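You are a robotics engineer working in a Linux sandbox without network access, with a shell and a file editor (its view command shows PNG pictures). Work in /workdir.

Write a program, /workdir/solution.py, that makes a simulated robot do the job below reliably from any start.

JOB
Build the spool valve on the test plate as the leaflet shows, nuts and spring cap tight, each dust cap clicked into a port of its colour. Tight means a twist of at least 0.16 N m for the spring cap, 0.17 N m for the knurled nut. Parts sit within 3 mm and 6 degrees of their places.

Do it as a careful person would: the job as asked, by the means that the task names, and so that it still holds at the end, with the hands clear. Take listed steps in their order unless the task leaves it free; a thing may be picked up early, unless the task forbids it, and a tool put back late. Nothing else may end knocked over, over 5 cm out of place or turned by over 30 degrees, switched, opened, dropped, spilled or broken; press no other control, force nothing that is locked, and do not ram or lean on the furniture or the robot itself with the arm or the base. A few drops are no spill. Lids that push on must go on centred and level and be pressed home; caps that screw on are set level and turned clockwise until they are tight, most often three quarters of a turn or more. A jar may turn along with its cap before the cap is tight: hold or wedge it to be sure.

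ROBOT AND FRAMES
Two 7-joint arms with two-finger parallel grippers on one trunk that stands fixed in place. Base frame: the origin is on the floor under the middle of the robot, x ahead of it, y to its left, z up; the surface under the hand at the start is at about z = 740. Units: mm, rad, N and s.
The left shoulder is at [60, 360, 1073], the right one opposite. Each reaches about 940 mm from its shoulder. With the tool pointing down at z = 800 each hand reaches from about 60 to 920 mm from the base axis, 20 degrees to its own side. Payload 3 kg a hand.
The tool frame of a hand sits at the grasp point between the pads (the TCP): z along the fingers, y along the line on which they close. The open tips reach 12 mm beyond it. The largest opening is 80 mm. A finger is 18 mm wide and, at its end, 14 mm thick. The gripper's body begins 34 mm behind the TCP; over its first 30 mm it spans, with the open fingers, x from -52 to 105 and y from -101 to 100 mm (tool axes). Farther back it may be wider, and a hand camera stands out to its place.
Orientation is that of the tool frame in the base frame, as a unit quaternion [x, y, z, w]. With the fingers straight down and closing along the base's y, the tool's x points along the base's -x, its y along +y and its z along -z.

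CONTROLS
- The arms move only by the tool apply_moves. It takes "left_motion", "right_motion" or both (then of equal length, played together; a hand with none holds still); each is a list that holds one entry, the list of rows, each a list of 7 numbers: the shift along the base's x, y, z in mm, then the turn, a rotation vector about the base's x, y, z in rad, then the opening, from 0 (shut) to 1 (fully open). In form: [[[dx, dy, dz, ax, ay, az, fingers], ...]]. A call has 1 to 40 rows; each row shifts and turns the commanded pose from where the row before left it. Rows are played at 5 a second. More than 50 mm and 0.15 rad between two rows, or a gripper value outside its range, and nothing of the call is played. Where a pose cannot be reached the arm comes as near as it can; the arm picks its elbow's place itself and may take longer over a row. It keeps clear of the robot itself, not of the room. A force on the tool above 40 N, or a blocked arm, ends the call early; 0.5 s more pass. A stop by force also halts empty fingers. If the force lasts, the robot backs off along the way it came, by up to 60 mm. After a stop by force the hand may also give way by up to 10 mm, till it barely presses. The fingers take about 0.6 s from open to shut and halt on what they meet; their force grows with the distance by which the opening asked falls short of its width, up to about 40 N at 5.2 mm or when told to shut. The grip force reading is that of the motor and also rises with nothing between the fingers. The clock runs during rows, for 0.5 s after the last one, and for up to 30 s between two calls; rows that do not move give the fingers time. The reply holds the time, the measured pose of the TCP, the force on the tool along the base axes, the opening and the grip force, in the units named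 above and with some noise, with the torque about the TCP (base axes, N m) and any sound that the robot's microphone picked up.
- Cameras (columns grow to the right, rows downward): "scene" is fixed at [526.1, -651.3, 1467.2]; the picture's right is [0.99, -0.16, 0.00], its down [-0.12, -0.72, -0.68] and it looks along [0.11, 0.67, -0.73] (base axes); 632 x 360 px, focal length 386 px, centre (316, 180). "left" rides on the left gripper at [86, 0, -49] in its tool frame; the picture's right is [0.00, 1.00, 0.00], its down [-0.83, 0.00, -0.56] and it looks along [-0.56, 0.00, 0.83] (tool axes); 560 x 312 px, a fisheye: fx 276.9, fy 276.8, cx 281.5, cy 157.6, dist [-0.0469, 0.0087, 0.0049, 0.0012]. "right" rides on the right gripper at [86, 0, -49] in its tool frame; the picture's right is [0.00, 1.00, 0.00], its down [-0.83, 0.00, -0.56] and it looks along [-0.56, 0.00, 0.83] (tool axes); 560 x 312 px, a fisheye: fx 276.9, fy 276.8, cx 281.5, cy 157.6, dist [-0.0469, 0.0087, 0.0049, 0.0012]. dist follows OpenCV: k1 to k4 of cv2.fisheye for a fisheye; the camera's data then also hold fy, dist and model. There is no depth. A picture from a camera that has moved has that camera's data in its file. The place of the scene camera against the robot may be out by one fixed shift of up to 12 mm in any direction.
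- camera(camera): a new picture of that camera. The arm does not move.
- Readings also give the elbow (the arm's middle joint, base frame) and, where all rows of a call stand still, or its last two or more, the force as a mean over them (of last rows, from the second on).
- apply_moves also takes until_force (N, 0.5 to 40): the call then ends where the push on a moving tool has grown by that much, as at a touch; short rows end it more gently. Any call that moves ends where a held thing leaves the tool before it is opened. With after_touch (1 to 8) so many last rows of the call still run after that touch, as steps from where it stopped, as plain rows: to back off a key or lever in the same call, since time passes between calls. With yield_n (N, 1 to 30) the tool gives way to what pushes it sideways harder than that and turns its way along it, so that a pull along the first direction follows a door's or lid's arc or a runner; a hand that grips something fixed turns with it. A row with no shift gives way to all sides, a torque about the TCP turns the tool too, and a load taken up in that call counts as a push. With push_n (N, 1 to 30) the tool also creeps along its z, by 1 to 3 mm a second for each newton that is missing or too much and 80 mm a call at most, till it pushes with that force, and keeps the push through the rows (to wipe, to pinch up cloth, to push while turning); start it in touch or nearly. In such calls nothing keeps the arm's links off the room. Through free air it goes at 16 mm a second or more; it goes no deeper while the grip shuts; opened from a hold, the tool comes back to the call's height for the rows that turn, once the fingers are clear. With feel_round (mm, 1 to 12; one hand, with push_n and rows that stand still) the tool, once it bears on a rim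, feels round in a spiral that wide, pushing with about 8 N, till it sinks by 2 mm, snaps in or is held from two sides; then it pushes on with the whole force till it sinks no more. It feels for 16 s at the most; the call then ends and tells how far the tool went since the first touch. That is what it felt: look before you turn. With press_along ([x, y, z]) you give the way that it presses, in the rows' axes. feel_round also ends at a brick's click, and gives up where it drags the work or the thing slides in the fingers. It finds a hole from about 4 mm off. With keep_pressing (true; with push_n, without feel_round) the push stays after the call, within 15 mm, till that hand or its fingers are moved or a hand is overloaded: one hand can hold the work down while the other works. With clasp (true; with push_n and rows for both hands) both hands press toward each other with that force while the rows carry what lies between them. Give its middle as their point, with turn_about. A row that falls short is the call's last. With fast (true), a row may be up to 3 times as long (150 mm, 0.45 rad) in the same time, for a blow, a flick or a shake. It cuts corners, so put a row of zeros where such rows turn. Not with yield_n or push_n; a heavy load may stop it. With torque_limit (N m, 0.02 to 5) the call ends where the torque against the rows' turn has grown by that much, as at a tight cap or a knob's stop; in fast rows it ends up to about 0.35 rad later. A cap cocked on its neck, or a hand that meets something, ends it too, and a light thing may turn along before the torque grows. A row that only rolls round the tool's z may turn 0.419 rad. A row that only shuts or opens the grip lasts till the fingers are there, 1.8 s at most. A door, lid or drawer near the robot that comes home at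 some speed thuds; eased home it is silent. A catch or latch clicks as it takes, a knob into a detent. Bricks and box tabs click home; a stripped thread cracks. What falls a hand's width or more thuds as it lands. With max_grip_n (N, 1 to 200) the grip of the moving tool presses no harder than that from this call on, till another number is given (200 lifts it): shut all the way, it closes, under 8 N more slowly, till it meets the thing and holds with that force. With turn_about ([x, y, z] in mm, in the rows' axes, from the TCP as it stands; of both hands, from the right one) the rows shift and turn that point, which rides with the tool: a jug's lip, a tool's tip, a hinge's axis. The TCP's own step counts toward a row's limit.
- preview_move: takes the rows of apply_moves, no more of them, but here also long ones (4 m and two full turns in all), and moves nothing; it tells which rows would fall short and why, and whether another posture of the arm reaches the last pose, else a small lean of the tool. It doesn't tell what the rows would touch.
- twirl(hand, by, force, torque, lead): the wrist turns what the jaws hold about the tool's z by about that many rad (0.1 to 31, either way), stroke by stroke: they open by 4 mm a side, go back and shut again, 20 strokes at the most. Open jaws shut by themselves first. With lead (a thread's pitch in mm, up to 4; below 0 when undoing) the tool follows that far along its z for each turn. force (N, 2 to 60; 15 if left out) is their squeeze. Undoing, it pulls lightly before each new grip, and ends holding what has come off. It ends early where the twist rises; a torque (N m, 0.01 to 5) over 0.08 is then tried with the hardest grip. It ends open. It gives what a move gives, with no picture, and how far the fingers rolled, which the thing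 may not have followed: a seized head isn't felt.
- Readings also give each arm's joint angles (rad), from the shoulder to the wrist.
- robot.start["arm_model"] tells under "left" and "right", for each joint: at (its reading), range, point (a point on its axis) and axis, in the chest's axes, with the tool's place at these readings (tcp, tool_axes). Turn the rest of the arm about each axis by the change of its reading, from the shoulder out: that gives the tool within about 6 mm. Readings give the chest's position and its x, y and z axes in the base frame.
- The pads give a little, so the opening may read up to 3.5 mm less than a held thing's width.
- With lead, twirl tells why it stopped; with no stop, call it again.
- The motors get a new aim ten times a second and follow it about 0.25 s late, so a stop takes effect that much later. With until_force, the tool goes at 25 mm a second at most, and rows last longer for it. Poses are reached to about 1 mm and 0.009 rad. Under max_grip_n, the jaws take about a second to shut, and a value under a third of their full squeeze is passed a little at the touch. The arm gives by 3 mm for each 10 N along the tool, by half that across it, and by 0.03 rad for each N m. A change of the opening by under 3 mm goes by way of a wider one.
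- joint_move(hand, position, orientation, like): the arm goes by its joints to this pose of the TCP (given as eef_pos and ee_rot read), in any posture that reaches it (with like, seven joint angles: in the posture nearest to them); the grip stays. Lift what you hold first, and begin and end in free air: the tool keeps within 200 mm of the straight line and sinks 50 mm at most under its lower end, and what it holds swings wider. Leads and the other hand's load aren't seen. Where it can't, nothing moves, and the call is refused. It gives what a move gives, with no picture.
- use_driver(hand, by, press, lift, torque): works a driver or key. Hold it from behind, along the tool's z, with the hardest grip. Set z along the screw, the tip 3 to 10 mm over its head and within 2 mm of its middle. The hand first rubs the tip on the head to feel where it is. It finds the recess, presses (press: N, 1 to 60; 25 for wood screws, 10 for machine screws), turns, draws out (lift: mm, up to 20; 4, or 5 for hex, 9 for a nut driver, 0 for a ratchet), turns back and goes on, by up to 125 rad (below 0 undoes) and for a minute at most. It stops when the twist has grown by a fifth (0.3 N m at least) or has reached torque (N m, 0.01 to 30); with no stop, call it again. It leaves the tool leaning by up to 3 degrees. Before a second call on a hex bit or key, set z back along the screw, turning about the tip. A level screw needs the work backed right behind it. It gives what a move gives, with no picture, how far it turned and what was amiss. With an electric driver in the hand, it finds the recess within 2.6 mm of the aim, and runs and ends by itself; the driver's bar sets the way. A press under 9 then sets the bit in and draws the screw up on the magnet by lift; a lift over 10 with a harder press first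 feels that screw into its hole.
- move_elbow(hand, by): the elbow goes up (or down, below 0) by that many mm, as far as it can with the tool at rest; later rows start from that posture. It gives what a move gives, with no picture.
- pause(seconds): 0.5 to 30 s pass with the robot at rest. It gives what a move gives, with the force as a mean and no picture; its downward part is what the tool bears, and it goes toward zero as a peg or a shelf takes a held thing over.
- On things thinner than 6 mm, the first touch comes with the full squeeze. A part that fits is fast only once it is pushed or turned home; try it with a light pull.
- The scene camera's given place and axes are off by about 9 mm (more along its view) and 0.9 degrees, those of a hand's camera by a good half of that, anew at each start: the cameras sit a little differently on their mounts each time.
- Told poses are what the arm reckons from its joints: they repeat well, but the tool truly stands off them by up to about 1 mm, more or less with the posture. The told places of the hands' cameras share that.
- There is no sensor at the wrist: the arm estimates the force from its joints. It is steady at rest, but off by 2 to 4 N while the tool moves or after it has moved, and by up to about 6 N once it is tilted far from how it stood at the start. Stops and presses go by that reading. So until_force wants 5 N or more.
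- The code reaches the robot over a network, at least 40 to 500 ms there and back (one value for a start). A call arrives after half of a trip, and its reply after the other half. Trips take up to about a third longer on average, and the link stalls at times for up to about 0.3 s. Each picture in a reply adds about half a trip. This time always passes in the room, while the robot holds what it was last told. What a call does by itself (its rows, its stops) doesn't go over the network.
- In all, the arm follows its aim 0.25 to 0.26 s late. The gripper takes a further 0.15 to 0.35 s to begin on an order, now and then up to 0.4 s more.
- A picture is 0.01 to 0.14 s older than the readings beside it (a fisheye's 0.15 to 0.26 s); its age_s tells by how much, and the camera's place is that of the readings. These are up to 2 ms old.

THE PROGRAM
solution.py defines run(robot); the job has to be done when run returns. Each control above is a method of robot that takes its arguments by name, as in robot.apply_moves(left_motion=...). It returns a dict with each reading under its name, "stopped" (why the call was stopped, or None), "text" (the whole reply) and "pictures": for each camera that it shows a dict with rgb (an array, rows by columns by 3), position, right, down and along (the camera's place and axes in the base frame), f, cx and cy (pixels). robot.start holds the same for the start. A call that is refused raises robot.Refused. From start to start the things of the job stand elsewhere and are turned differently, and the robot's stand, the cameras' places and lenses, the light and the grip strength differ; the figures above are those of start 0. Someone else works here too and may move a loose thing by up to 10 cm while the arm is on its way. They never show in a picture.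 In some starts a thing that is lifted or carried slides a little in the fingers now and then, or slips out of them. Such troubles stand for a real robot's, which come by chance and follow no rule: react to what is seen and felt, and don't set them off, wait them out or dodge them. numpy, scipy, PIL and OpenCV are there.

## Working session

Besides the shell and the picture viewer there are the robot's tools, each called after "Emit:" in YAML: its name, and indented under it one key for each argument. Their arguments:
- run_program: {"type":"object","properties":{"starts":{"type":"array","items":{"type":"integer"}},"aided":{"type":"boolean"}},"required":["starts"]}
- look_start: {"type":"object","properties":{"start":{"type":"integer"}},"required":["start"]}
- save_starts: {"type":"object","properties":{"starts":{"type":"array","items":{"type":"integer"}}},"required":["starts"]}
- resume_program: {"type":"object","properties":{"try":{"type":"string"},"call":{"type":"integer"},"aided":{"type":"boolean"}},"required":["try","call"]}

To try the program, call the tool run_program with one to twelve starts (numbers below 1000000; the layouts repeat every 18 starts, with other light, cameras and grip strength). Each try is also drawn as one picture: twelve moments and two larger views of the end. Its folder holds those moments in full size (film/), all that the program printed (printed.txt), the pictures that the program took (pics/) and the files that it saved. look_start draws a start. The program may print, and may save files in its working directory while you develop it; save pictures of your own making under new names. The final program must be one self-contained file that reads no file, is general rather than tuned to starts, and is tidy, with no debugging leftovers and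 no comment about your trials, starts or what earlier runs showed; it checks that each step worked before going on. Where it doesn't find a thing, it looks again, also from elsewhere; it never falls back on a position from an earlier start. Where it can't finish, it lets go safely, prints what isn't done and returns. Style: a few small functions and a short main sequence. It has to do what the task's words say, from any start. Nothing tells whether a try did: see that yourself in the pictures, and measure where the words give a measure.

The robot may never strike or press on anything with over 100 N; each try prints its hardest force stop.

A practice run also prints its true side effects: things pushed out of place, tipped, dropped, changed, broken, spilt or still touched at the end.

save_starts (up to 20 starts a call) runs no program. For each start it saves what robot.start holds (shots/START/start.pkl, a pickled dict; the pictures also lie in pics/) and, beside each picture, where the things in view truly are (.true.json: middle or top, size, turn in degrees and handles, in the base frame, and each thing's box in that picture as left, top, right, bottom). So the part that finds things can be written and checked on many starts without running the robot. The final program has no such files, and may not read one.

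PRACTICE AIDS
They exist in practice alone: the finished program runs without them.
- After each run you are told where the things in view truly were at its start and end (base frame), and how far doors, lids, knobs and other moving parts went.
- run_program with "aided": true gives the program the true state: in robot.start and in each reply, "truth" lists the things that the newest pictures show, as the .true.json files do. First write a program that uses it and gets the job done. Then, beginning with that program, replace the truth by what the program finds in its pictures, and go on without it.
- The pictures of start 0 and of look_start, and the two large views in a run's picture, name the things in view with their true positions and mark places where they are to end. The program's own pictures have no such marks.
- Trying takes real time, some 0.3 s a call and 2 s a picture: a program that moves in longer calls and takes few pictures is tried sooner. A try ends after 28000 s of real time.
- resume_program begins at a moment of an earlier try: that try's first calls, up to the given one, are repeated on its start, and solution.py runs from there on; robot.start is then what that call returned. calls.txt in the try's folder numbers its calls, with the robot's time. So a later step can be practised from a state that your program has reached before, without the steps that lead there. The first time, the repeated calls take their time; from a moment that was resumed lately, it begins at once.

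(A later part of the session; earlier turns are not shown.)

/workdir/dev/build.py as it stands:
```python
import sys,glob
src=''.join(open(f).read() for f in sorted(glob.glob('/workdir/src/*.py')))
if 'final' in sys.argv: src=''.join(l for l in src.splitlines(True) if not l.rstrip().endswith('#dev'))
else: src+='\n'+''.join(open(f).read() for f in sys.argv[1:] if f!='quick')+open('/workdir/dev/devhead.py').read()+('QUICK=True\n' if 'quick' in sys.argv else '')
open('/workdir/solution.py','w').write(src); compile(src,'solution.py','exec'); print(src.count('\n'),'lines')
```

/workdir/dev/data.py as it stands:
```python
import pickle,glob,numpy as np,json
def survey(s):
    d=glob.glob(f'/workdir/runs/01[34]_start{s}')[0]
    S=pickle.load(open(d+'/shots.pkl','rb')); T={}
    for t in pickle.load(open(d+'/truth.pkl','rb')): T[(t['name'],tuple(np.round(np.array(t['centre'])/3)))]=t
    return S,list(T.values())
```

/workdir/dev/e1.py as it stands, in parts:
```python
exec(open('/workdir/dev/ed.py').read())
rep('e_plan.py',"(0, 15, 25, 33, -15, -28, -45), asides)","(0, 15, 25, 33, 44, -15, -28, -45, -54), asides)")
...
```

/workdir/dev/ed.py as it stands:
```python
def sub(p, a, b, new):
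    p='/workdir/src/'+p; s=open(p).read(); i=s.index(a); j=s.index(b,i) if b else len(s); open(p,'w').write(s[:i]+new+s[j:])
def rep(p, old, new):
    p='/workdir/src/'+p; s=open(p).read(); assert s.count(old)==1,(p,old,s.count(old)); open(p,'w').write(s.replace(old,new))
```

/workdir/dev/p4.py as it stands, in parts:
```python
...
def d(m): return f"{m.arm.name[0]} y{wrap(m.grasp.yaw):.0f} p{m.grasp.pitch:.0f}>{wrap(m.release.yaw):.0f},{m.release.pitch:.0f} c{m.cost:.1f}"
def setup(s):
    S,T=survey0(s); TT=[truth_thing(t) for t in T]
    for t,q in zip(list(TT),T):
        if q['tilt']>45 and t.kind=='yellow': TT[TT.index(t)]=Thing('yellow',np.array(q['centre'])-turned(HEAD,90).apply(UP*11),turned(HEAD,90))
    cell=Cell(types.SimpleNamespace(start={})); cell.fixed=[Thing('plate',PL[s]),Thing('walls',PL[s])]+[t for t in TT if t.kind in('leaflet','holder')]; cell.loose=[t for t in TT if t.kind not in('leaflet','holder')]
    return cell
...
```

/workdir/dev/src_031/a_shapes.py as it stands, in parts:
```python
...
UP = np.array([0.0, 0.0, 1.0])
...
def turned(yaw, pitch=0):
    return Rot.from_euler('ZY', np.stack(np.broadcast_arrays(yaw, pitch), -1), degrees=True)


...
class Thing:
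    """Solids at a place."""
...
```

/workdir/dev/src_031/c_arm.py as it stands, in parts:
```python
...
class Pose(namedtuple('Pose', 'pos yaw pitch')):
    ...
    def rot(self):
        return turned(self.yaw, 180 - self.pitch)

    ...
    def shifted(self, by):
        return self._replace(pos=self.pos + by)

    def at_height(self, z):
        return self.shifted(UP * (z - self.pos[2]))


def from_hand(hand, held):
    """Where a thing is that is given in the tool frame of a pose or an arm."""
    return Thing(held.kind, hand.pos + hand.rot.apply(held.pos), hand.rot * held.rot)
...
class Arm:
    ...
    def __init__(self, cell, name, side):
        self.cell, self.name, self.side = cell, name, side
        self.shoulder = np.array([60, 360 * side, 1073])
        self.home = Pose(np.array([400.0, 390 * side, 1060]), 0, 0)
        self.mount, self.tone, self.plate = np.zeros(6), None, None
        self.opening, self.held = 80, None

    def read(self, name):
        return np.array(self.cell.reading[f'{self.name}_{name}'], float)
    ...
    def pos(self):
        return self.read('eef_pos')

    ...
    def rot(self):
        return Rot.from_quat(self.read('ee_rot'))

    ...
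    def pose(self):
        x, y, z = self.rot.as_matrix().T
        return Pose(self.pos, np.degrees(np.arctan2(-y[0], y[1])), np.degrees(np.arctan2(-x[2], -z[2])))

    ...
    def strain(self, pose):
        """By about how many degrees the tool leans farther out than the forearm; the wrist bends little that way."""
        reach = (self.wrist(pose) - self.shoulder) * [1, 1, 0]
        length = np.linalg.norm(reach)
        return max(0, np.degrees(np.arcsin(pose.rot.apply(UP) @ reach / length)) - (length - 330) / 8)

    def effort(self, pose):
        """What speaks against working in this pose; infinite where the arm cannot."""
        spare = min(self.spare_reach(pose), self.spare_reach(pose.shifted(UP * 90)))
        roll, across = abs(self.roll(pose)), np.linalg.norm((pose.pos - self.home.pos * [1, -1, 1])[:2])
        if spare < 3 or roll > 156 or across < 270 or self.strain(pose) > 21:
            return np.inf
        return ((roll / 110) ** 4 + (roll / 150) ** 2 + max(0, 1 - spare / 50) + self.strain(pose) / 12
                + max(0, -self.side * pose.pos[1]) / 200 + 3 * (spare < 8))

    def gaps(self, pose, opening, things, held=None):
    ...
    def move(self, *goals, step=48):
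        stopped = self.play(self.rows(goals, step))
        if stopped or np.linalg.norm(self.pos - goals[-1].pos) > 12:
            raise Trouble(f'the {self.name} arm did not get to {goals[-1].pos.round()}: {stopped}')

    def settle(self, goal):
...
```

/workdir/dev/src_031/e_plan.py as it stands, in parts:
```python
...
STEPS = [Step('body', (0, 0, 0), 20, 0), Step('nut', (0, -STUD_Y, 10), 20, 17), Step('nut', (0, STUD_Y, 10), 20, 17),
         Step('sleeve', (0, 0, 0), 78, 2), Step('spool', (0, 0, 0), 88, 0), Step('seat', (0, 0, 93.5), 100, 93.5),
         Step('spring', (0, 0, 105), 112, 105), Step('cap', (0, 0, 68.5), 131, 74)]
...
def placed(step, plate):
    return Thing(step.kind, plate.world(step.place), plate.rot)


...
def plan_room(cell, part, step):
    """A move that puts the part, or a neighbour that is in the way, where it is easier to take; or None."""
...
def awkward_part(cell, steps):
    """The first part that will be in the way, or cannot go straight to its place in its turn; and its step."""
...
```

```bash
cd /workdir; for s in 123 125 126 127 128; do echo "== $s"; grep "TROUBLE\|OFFSET\|ASIDE\|INPLACE\|astray True" runs/034_start$s/log.txt | cut -c1-170; done
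```

```text
== 123
102s/257/63 #82 ASIDE cap [ 854.36 -278.92  740.  ] up True right y22 p15 > y75 p15 at [ 540.09 -110.21  740.94] cost 2.7
248s/374/85 #161 OFFSET nut -2.50 3.70 23.7
263s/393/87 #166 [28] hold nut [ 751.28 -175.33  796.1 ] yaw 136.1 tilt 0.7 err [ 0.25 -1.25  0.1 ] tilt 0 yaw 33.0 astray True near [-0.63 -0.23 -0.  ] 0.40 far [ 0.93 -
263s/393/87 #166 TROUBLE the nut has slipped
573s/674/110 #297 OFFSET nut -1.10 4.20 23.4
860s/952/113 #406 OFFSET sleeve 9.00 2.00 27.3
961s/1105/115 #424 TROUBLE the sleeve does not go in
966s/1115/115 #431 [45] hold sleeve [754.63 -91.16 818.5 ] yaw -155.2 tilt 3.5 err [ -0.53  -0.57 -29.83] tilt 0 yaw 29.0 astray True near [-0.27  0.14  0.  ] 0.16 far [-
1033s/1194/131 #465 TROUBLE the sleeve is not where it was
1117s/1297/161 #517 ASIDE sleeve [479.77  -2.48 753.8 ] up False right y91 p37 > y90 p-53 at [479.89   9.69 740.94] cost 6.9
1277s/1452/184 #614 OFFSET spool -2.80 15.40 0.0
1277s/1452/184 #614 TROUBLE the spool does not come along
1488s/1680/251 #731 TROUBLE the left arm did not get to [750. -80. 972.]: stopped in row 11 (left hand): the held thing left the tool; the commanded pose is now the measu
1765s/1954/299 #910 OFFSET cap -0.20 12.10 42.6
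1773s/1966/301 #914 [138] hold cap [750.19 -79.76 900.48] yaw -38.4 tilt 0.2 err [-0.9  -1.7   0.48] tilt 0 yaw 45.0 astray True near [-0.27  0.15 -0.  ] 0.28 far [ -0.37
1773s/1966/301 #914 TROUBLE the cap has slipped
1977s/2196/319 #990 OFFSET red 1.00 6.10 18.6
2068s/2292/328 #1056 OFFSET yellow 5.30 7.00 0.0
2068s/2292/328 #1056 TROUBLE the yellow does not come along
2140s/2361/335 #1110 ASIDE yellow [ 844.28 -175.85  749.7 ] up False right y76 p25 > y76 p25 at [539.94 -69.21 750.14] cost 3.8
2205s/2417/345 #1148 ASIDE yellow [544.44 -74.57 749.7 ] up False left y-112 p-53 > y-105 p37 at [510.04 -80.26 740.94] cost 4.8
2358s/2545/364 #1251 OFFSET green 9.00 4.90 18.6
2359s/2546/364 #1252 TROUBLE the green does not come along
2364s/2553/364 #1259 [189] hold green [639.66 -40.   755.35] yaw 170.7 tilt 0.6 err [-0.27 -0.92  1.35] tilt 0 yaw 39.0 astray True near [ -0.     0.77 -10.  ] 0.36 far [
== 125
503s/594/81 #256 OFFSET nut -2.50 3.70 24.0
750s/819/85 #348 OFFSET sleeve -1.20 4.40 27.5
806s/872/88 #388 OFFSET spool 9.00 2.00 21.3
816s/885/89 #392 [38] hold spool [647.78 -71.84 863.95] yaw 128.6 tilt 0.7 err [-0.63 -0.94 -1.55] tilt 0 yaw -111.0 astray True near [-0.63 -0.17 -7.5 ] 0.37 far [-2.89 
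816s/885/89 #392 TROUBLE the spool has slipped
932s/1017/111 #463 OFFSET seat -2.10 7.00 27.3
943s/1031/115 #467 [48] hold seat [653.75 -74.34 870.51] yaw 13.6 tilt 0.3 err [ 1.75  1.7  -2.24] tilt 0 yaw 132.0 astray True near [ 0.91 -0.24 -5.  ] 0.46 far [ 2.3   
943s/1031/115 #467 TROUBLE the seat has slipped
1217s/1349/143 #591 OFFSET red -0.20 7.00 18.4
1279s/1416/153 #631 OFFSET yellow 1.00 6.10 18.4
1313s/1452/159 #643 TROUBLE the yellow dust cap does not click in
1399s/1543/180 #687 TROUBLE the yellow is not where it was
1472s/1625/195 #739 ASIDE yellow [ 430.19 -103.11  749.7 ] up False left y-119 p-53 > y-120 p37 at [440.95 -51.06 740.26] cost 5.5
1690s/1829/226 #865 OFFSET green 5.30 7.00 18.4
1729s/1868/229 #875 TROUBLE the green dust cap does not click in
1795s/1937/239 #920 TROUBLE the green has slipped
1891s/2021/245 #989 ASIDE green [ 576.08 -158.21  774.96] up False right y59 p0 > y135 p0 at [448.77 -88.84 749.96] cost 3.9
1958s/2082/253 #1030 ASIDE green [448.77 -88.48 749.7 ] up False right y135 p-53 > y120 p37 at [440.99 -81.06 740.26] cost 4.6
== 126
501s/565/78 #234 OFFSET nut -2.50 3.70 23.8
748s/785/81 #333 OFFSET sleeve -1.20 4.40 27.5
802s/836/84 #370 OFFSET spool 9.00 2.00 21.4
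810s/845/85 #374 [38] hold spool [649.69 -20.43 865.56] yaw 10.3 tilt 0.7 err [ 0.77 -1.06 -0.94] tilt 0 yaw -88.0 astray True near [-0.03 -0.01 -0.  ] 0.26 far [-1.93  8
810s/845/85 #374 TROUBLE the spool has slipped
928s/973/105 #442 OFFSET seat -2.10 7.00 27.2
944s/990/108 #448 TROUBLE the seat has slipped
1141s/1186/148 #565 INPLACE seat [651.23 -30.95 859.14]
1340s/1397/157 #644 OFFSET red -0.20 7.00 18.4
1393s/1451/165 #675 OFFSET yellow 1.00 6.10 18.4
1403s/1462/168 #677 TROUBLE the right arm did not get to [582.  -5. 806.]: stopped in row 24 (right hand): the held thing left the tool; the commanded pose is now the mea
1481s/1540/180 #731 ASIDE yellow [ 476.69 -141.18  749.7 ] up False right y47 p0 > y135 p0 at [449.41 -38.23 750.12] cost 1.6
1555s/1610/192 #774 ASIDE yellow [453.99 -34.56 749.7 ] up False right y135 p-53 > y120 p37 at [411.63 -30.48 740.42] cost 3.3
1771s/1801/221 #901 OFFSET green 5.30 7.00 18.4
1779s/1812/223 #905 [129] hold green [ 580.23 -113.72  773.26] yaw 0.2 tilt 1.1 err [ 0.21 -1.51  1.26] tilt 1 yaw -164.0 astray True near [ 0.05 -0.01 -0.  ] 0.27 far [-
1779s/1812/223 #905 TROUBLE the green has slipped
== 127
544s/633/80 #257 OFFSET nut -2.50 3.70 24.1
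799s/863/83 #359 OFFSET sleeve -1.20 4.40 27.5
855s/931/86 #397 OFFSET spool 9.00 2.00 21.4
865s/945/88 #401 [38] hold spool [647.2   28.8  864.43] yaw 13.1 tilt 0.8 err [-0.51  0.18 -1.07] tilt 0 yaw -137.0 astray True near [-0.49 -0.13 -7.5 ] 0.36 far [-2.44  
865s/945/88 #401 TROUBLE the spool has slipped
990s/1062/105 #479 OFFSET seat -2.10 7.00 27.4
1002s/1079/108 #483 [48] hold seat [651.27  16.5  872.01] yaw 111.3 tilt 0.8 err [-0.75 -0.38 -1.74] tilt 0 yaw 138.0 astray True near [-0.87 -0.23 -4.  ] 0.51 far [ 0.23
1002s/1079/108 #483 TROUBLE the seat has slipped
1063s/1147/123 #519 TROUBLE the fingers did not shut on the seat
1420s/1512/160 #687 OFFSET red -0.20 7.00 18.5
1484s/1568/167 #728 OFFSET yellow 1.00 6.10 18.4
1581s/1666/178 #793 OFFSET green 5.30 7.00 18.4
1600s/1685/180 #802 TROUBLE the green dust cap does not click in
1646s/1735/186 #832 TROUBLE the fingers did not shut on the green
1721s/1807/194 #886 ASIDE green [439.57  20.29 749.7 ] up False right y91 p-53 > y120 p37 at [440.12  19.87 740.31] cost 4.9
== 128
116s/243/54 #82 ASIDE sleeve [770.94  35.67 740.  ] up True left y-60 p0 > y-90 p0 at [441.24  30.65 740.07] cost 0.7
289s/378/78 #168 OFFSET nut -2.50 3.70 24.1
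558s/599/81 #265 OFFSET nut -1.10 4.20 23.5
854s/872/84 #376 OFFSET sleeve 9.00 2.00 27.2
864s/887/85 #380 [36] hold sleeve [650.33 -17.19 851.25] yaw 7.7 tilt 6.2 err [ 1.57 -0.74 -4.25] tilt 1 yaw -16.0 astray True near [-0.05 -0.01 -6.5 ] 0.45 far [-1.2   7
864s/887/85 #380 TROUBLE the sleeve has slipped
1030s/1067/115 #472 OFFSET spool -2.80 15.40 0.0
1030s/1067/115 #472 TROUBLE the spool does not come along
1335s/1395/164 #645 OFFSET cap -0.20 12.10 43.2
1477s/1530/168 #675 OFFSET red 1.00 6.10 18.4
1591s/1638/184 #745 OFFSET yellow 5.30 7.00 18.0
1615s/1663/188 #755 TROUBLE the yellow dust cap does not click in
1633s/1690/193 #764 TROUBLE the right arm did not get to [442. -32. 786.]: stopped in row 27 (right hand): the held thing left the tool; the commanded pose is now the mea
1714s/1772/202 #818 ASIDE yellow [368.23 -87.43 749.7 ] up False right y146 p37 > y105 p-53 at [441.32 -29.35 740.07] cost 3.6
1869s/1907/217 #913 OFFSET green 9.00 4.90 18.0
1881s/1921/220 #917 [120] hold green [ 578.28 -113.46  774.89] yaw -41.8 tilt 0.8 err [-0.67 -1.3   0.89] tilt 0 yaw -144.0 astray True near [-0.52  0.14  0.  ] 0.24 far 
1881s/1921/220 #917 TROUBLE the green has slipped
```

```bash
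cd /workdir; cat dev/p4.py | head -40; ls dev/*.py | tr '\n' ' '
```

```text
import glob,sys
exec(open('/workdir/dev/off.py').read())
for f in ('c_arm','d_cell','e_plan'): exec(open(f'/workdir/src/{f}.py').read())
from data import survey as survey0
HEAD=49
def d(m): return f"{m.arm.name[0]} y{wrap(m.grasp.yaw):.0f} p{m.grasp.pitch:.0f}>{wrap(m.release.yaw):.0f},{m.release.pitch:.0f} c{m.cost:.1f}"
def setup(s):
    S,T=survey0(s); TT=[truth_thing(t) for t in T]
    for t,q in zip(list(TT),T):
        if q['tilt']>45 and t.kind=='yellow': TT[TT.index(t)]=Thing('yellow',np.array(q['centre'])-turned(HEAD,90).apply(UP*11),turned(HEAD,90))
    cell=Cell(types.SimpleNamespace(start={})); cell.fixed=[Thing('plate',PL[s]),Thing('walls',PL[s])]+[t for t in TT if t.kind in('leaflet','holder')]; cell.loose=[t for t in TT if t.kind not in('leaflet','holder')]
    return cell
def job(s):
    cell=setup(s); out=f'{s}: '; t0=time.time()
    for i in range(12):
        x=awkward_part(cell,STEPS)
        if not x: break
        try: m=plan_room(cell,*x)
        except Trouble as e: out+=str(e)+'!!!'; break
        out+=f'\n   ({x[0].kind}/{x[1].kind}) {m.part.kind} {m.part.pos[:2]} {d(m)} to {m.goal.pos} up {m.goal.upright}'
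        cell.loose.remove(m.part); cell.loose.append(m.goal)
    out+='\n   '
    for step in STEPS:
        m=plan_step(cell,step,cell.loose,cell.things)
        if not m: out+='FAIL'; break
        if m.grasp.pitch and step.kind not in COLOURED or abs(m.grasp.pitch)>30 or m.cost>6: out+=f'{step.kind} {d(m)}; '
        cell.loose.remove(m.part); cell.fixed.append(m.goal)
    return out+f' {time.time()-t0:.0f}s'
if __name__=='__main__':
  from multiprocessing import Pool
  with Pool(2) as P:
    for o in P.imap(job,[int(a) for a in sys.argv[1:]] or range(18)): print(o,flush=True)
dev/base.py dev/build.py dev/c1.py dev/c2.py dev/cam.py dev/data.py dev/devhead.py dev/e1.py dev/e2.py dev/e3.py dev/e4.py dev/e5.py dev/e6.py dev/e7.py dev/e8.py dev/e9.py dev/ed.py dev/final_031.py dev/fit1.py dev/fk.py dev/g1.py dev/g2.py dev/g3.py dev/g4.py dev/g5.py dev/h1.py dev/h2.py dev/h3.py dev/h4.py dev/h5.py dev/h6.py dev/ins.py dev/lay.py dev/lib1.py dev/lib2.py dev/mont.py dev/nut_head.py dev/o1.py dev/o2.py dev/o3.py dev/o4.py dev/o5.py dev/o6.py dev/o7.py dev/o8.py dev/o9.py dev/off.py dev/or1.py dev/p1.py dev/p2.py dev/p3.py dev/p4.py dev/p5.py dev/p6.py dev/p7.py dev/pl1.py dev/rc.py dev/s1.py dev/sh.py dev/show.py dev/sl0.py dev/sl1.py dev/t1.py dev/t2.py dev/t3.py dev/t4.py dev/t5.py dev/t6.py dev/tmp.py dev/tmp2.py dev/tr.py dev/x1.py dev/x2.py dev/x3.py dev/x4.py dev/x5.py dev/z.py 
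```

```bash
cd /workdir; cat > dev/tmp.py <<'EOF'
exec(open('/workdir/dev/ed.py').read())
rep('c_arm.py', """        self.opening, self.held = 80, None

    def read""", """        self.opening, self.held, self.unreached = 80, None, []

    def read""")
rep('c_arm.py', """        roll, across = abs(self.roll(pose)), np.linalg.norm((pose.pos - self.home.pos * [1, -1, 1])[:2])
        if spare < 3 or roll > 156 or across < 270 or self.strain(pose) > 21:
            return np.inf
        return ((roll / 110) ** 4 + (roll / 150) ** 2 + max(0, 1 - spare / 50) + self.strain(pose) / 12
                + max(0, -self.side * pose.pos[1]) / 200 + 3 * (spare < 8))
""", """        hand, other_hand = pose.pos - np.outer([0, 207], pose.rot.apply(UP)), self.home.pos * [1, -1, 1]
        roll, across = abs(self.roll(pose)), np.linalg.norm((hand - other_hand)[:, :2], axis=1).min()
        if spare < 3 or roll > 156 or across < 270 or self.strain(pose) > 21:
            return np.inf
        return ((roll / 110) ** 4 + (roll / 150) ** 2 + max(0, 1 - spare / 50) + self.strain(pose) / 12
                + max(0, -self.side * pose.pos[1]) / 200 + 3 * (spare < 8) + 10 * sum(map(pose.near, self.unreached)))
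""")
rep('c_arm.py', """        return self.shifted(UP * (z - self.pos[2]))
""", """        return self.shifted(UP * (z - self.pos[2]))

    def near(self, other):
        return np.linalg.norm((self.pos - other.pos)[:2]) < 40 and (self.rot * other.rot.inv()).magnitude() < 0.4
""")
rep('c_arm.py', """        if stopped or np.linalg.norm(self.pos - goals[-1].pos) > 12:
""", """        if stopped or np.linalg.norm(self.pos - goals[-1].pos) > 12:
            self.unreached += [] if stopped else [goals[-1]]
""")
EOF
python3 dev/tmp.py; awk 'length>120' src/*.py | grep -v '#dev$'; OMP_NUM_THREADS=1 timeout 550 python3 dev/p4.py; cat dev/p7.py | head -40
```

```text
0: 
   seat l y165 p-15>-90,-15 c6.9;  32s
1: 
    30s
2: 
   (sleeve/sleeve) sleeve [770.  35.] l y-60 p0>-90,0 c0.7 to [440.5  30.  740. ] up True
    40s
3: 
   (green/green) green [709.   9.] l y0 p0>-90,0 c0.8 to [440.5  20.  740. ] up True
   seat r y82 p15>75,15 c6.7;  60s
4: 
   body r y7 p25>0,25 c3.8;  36s
5: 
   (sleeve/sleeve) sleeve [765.  59.] l y-68 p0>-90,0 c0.5 to [490.5 -30.  740. ] up True
   (nut/nut) nut [ 860. -151.] r y22 p15>90,15 c3.4 to [ 490.5 -150.   740. ] up True
   (cap/cap) cap [811.  -9.] l y-38 p25>-120,25 c3.4 to [400.5  60.  740. ] up True
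   spring l y-38 p25>-75,25 c4.2;  32s
6: 
   (nut/nut) nut [ 836. -207.] r y-8 p15>120,15 c3.5 to [ 430.5 -120.   740. ] up True
   (yellow/yellow) yellow [834. -13.] r y38 p25>120,25 c2.6 to [400.5  30.  740. ] up True
    46s
7: 
   (nut/nut) nut [805. -55.] r y22 p15>120,15 c3.3 to [ 400.5 -140.   740. ] up True
   (yellow/yellow) yellow [ 752. -125.] r y0 p0>90,0 c1.9 to [490.5  70.  740. ] up True
    47s
8: 
   (nut/nut) nut [ 500. -164.] r y120 p0>90,0 c0.8 to [430.5 110.  740. ] up True
   (nut/nut) nut [ 759. -154.] r y60 p0>90,0 c0.1 to [490.5  20.  740. ] up True
   yellow r y38 p33>60,33 c3.3;  29s
9: 
    35s
10: 
    29s
11: 
    28s
12: 
   (sleeve/sleeve) sleeve [794.   6.] r y45 p25>120,25 c3.0 to [430.5 -80.  740. ] up True
   (nut/nut) nut [800. -44.] r y38 p15>90,15 c3.2 to [490.5  10.  740. ] up True
   yellow r y90 p33>75,33 c4.0;  38s
13: 
   (nut/nut) nut [ 844. -112.] r y45 p15>90,15 c3.8 to [510.5 -80.  740. ] up True
   (cap/cap) cap [ 864. -237.] r y30 p25>105,25 c2.9 to [ 450.5 -200.   740. ] up True
   (yellow/yellow) yellow [ 758.78 -241.3 ] r y49 p0>-135,0 c4.6 to [488.28  47.78 749.7 ] up False
   (yellow/yellow) yellow [488.28  47.78] l y-135 p-53>-105,37 c3.7 to [480.5  40.  740. ] up True
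   (green/green) green [ 805. -167.] r y0 p0>90,0 c1.5 to [420.5 -50.  740. ] up True
   sleeve r y45 p15>60,15 c5.6; spool l y-52 p25>-60,25 c4.5; seat l y-15 p25>-60,25 c4.5; spring l y-60 p25>-45,25 c3.8;  69s
14: 
   (sleeve/sleeve) sleeve [747.  33.] l y-68 p0>-105,0 c0.8 to [ 410.5 -110.   740. ] up True
    33s
15: 
   (cap/cap) cap [ 855. -279.] r y22 p15>75,15 c2.7 to [ 540.5 -110.   740. ] up True
   body r y36 p33>0,33 c4.3; spool l y-68 p25>-60,25 c4.5; seat l y-60 p25>-60,25 c4.3; yellow r y82 p33>60,33 c3.6;  32s
16: 
    24s
17: 
   yellow r y-180 p25>75,25 c7.7;  32s
exec(open('/workdir/dev/p4.py').read().split("\ndef job")[0])
def job(s):
    cell=setup(s); out=f'{s}: '; tot=np.zeros(2)
    while x:=awkward_part(cell,STEPS):
        m=plan_room(cell,*x); cell.loose.remove(m.part); cell.loose.append(m.goal)
    t0=time.time()
    for step in STEPS:
        m=plan_step(cell,step,cell.loose,cell.things); cell.loose.remove(m.part); arm=m.arm
        st=m.grasp.shifted(UP*9); cell.reading={arm.name+'_eef_pos':st.pos,arm.name+'_ee_rot':st.rot.as_quat()}; arm.held=in_hand(m.grasp,m.part); arm.opening=0
        goal=m.release.shifted(UP*(step.meets-step.place[2]+14)); R=[]; arm.move=lambda *g,step: R.append(g)
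        arm.carry(goal); R.append(arm.route(st,goal))
        h=[np.array([from_hand(p,arm.held).pos[2]-TABLE for p in r]) for r in R]
        out+=f'{step.kind[:3]} {(h[1]>60).sum()}/{len(h[1])}>{(h[0]>60).sum()}/{len(h[0])} '
        if step.kind=='nut' or step.kind in COLOURED: tot+=[(h[1]>75).sum(),(h[0]>75).sum()]
        arm.held=None; cell.fixed.append(m.goal)
    return out+f' {tot} {time.time()-t0:.0f}s'
from multiprocessing import Pool
with Pool(2) as P:
    for o in P.imap(job,[int(a) for a in sys.argv[1:]] or range(18)): print(o,flush=True)
```

```bash
cd /workdir; cat > dev/p8.py <<'EOF'
exec(open('/workdir/dev/p4.py').read().split("\ndef job")[0])
def job(k):
    rng=np.random.default_rng(k)
    cell=setup(16); cell.loose=[]; cell.fixed+=[placed(s,cell.plate) for s in STEPS[:-1]]
    pos,yaw=(np.array([486.7,-48.9]),-103.7) if k==0 else (rng.uniform([400,-250],[560,250]),rng.uniform(-180,180))
    rot=turned(yaw,90); cell.loose=[Thing('green',np.r_[pos,749.7]-rot.apply(UP*11)*(k>0),rot)]
    out=f'{k} {pos} {yaw:.0f}: '
    for i in range(6):
        x=awkward_part(cell,STEPS[-1:])
        if not x: break
        m=plan_room(cell,*x)
        if not m: return out+'NONE'
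        out+=f' | {d(m)} to {m.goal.pos} up {m.goal.upright}'
        cell.loose=[m.goal]
    return out
from multiprocessing import Pool
with Pool(2) as P:
    for o in P.imap(job,range(24)): print(o,flush=True)
EOF
OMP_NUM_THREADS=1 timeout 550 python3 dev/p8.py
```

```text
0 [486.7 -48.9] -104:  | r y76 p0>-45,0 c3.4 to [498.28 -37.78 749.7 ] up False | r y135 p-53>105,37 c3.3 to [460.5 -30.  740. ] up True
1 [481.89 225.23] -128:  | l y-128 p-53>-105,37 c3.5 to [460.5 -30.  740. ] up True
2 [ 441.86 -100.75] 113:  | r y113 p-53>105,37 c3.2 to [460.5 -30.  740. ] up True
3 [ 413.7  -131.59] 108:  | r y108 p-53>105,37 c3.1 to [460.5 -30.  740. ] up True
4 [550.89   5.66] 171:  | r y-9 p37>105,-53 c4.4 to [490.5 -60.  740. ] up True
5 [528.8  153.97] 6:  | l y-174 p37>-150,-53 c4.7 to [490.5 -30.  740. ] up True
6 [486.11 -78.36] -47:  | r y133 p37>105,-53 c3.3 to [490.5 -60.  740. ] up True
7 [500.02 198.61] 99:  | l y-81 p37>-150,-53 c4.2 to [490.5 -30.  740. ] up True
8 [452.32 243.64] -65:  | l y-65 p-53>-105,37 c3.2 to [460.5 -30.  740. ] up True
9 [ 539.24 -106.59] 37:  | r y37 p0>135,0 c1.1 to [498.28 -37.78 749.7 ] up False | r y135 p-53>105,37 c3.3 to [460.5 -30.  740. ] up True
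10 [ 552.96 -146.16] 118:  | l y-62 p37>-150,-53 c9.9 to [490.5 -30.  740. ] up True
11 [420.57  -0.36] 37:  | l y-143 p37>-150,-53 c3.6 to [490.5 -30.  740. ] up True
12 [440.13 223.38] -112:  | l y-112 p-53>-105,37 c3.3 to [460.5 -30.  740. ] up True
13 [538.37 177.65] 112:  | l y-68 p37>-150,-53 c4.8 to [490.5 -30.  740. ] up True
14 [532.96 -69.53] 73:  | r y73 p0>135,0 c1.4 to [498.28 -37.78 749.7 ] up False | r y135 p-53>105,37 c3.3 to [460.5 -30.  740. ] up True
15 [510.84 157.91] -56:  | l y-56 p-53>-105,37 c3.3 to [460.5 -30.  740. ] up True
16 [490.71 -34.63] -146:  | l y34 p37>-150,-53 c5.7 to [490.5 -30.  740. ] up True
17 [ 535.21 -169.51] 21:  | r y21 p0>135,0 c1.2 to [498.28 -37.78 749.7 ] up False | r y135 p-53>105,37 c3.3 to [460.5 -30.  740. ] up True
18 [463.89 108.71] -79:  | l y-79 p-53>-105,37 c3.2 to [460.5 -30.  740. ] up True
19 [467.26 212.93] -81:  | l y-81 p-53>-105,37 c3.2 to [460.5 -30.  740. ] up True
20 [444.81 -19.43] -136:  | l y44 p37>-150,-53 c6.5 to [490.5 -30.  740. ] up True
21 [524.98  52.92] 76:  | l y-104 p37>-150,-53 c4.9 to [490.5 -30.  740. ] up True
22 [ 458.62 -150.35] -148:  | r y32 p0>-45,0 c3.5 to [498.28 -37.78 749.7 ] up False | r y135 p-53>105,37 c3.3 to [460.5 -30.  740. ] up True
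23 [511.03  70.73] -134:  | l y-134 p-53>-105,37 c3.4 to [460.5 -30.  740. ] up True
```

```bash
cd /workdir; python3 dev/build.py final; wc -l solution.py; awk 'length>120' solution.py; grep -n "trace\|detail\|#dev\|QUICK\|truth\|open(\|compare(" solution.py; python3 - <<'EOF'
import ast,re,builtins
src=open('/workdir/solution.py').read(); t=ast.parse(src)
defs=set()
for n in ast.walk(t):
    if isinstance(n,(ast.FunctionDef,ast.ClassDef)): defs.add(n.name)
for n in t.body:
    if isinstance(n,ast.Assign):
        for x in n.targets:
            for y in ast.walk(x):
                if isinstance(y,ast.Name): defs.add(y.id)
print([d for d in defs if len(re.findall(r'\b'+d+r'\b',src))<2])
EOF
python3 -m pyflakes solution.py 2>&1 | head; python3 -c "import solution"; cp solution.py dev/final_035.py; rm -rf dev/src_035; cp -r src dev/src_035
```

```text
1510 lines
1510 solution.py
245:    def compare(self, first, parts):
963:                view.compare(first, earlier)
['run']
python3.13: No module named pyflakes
```

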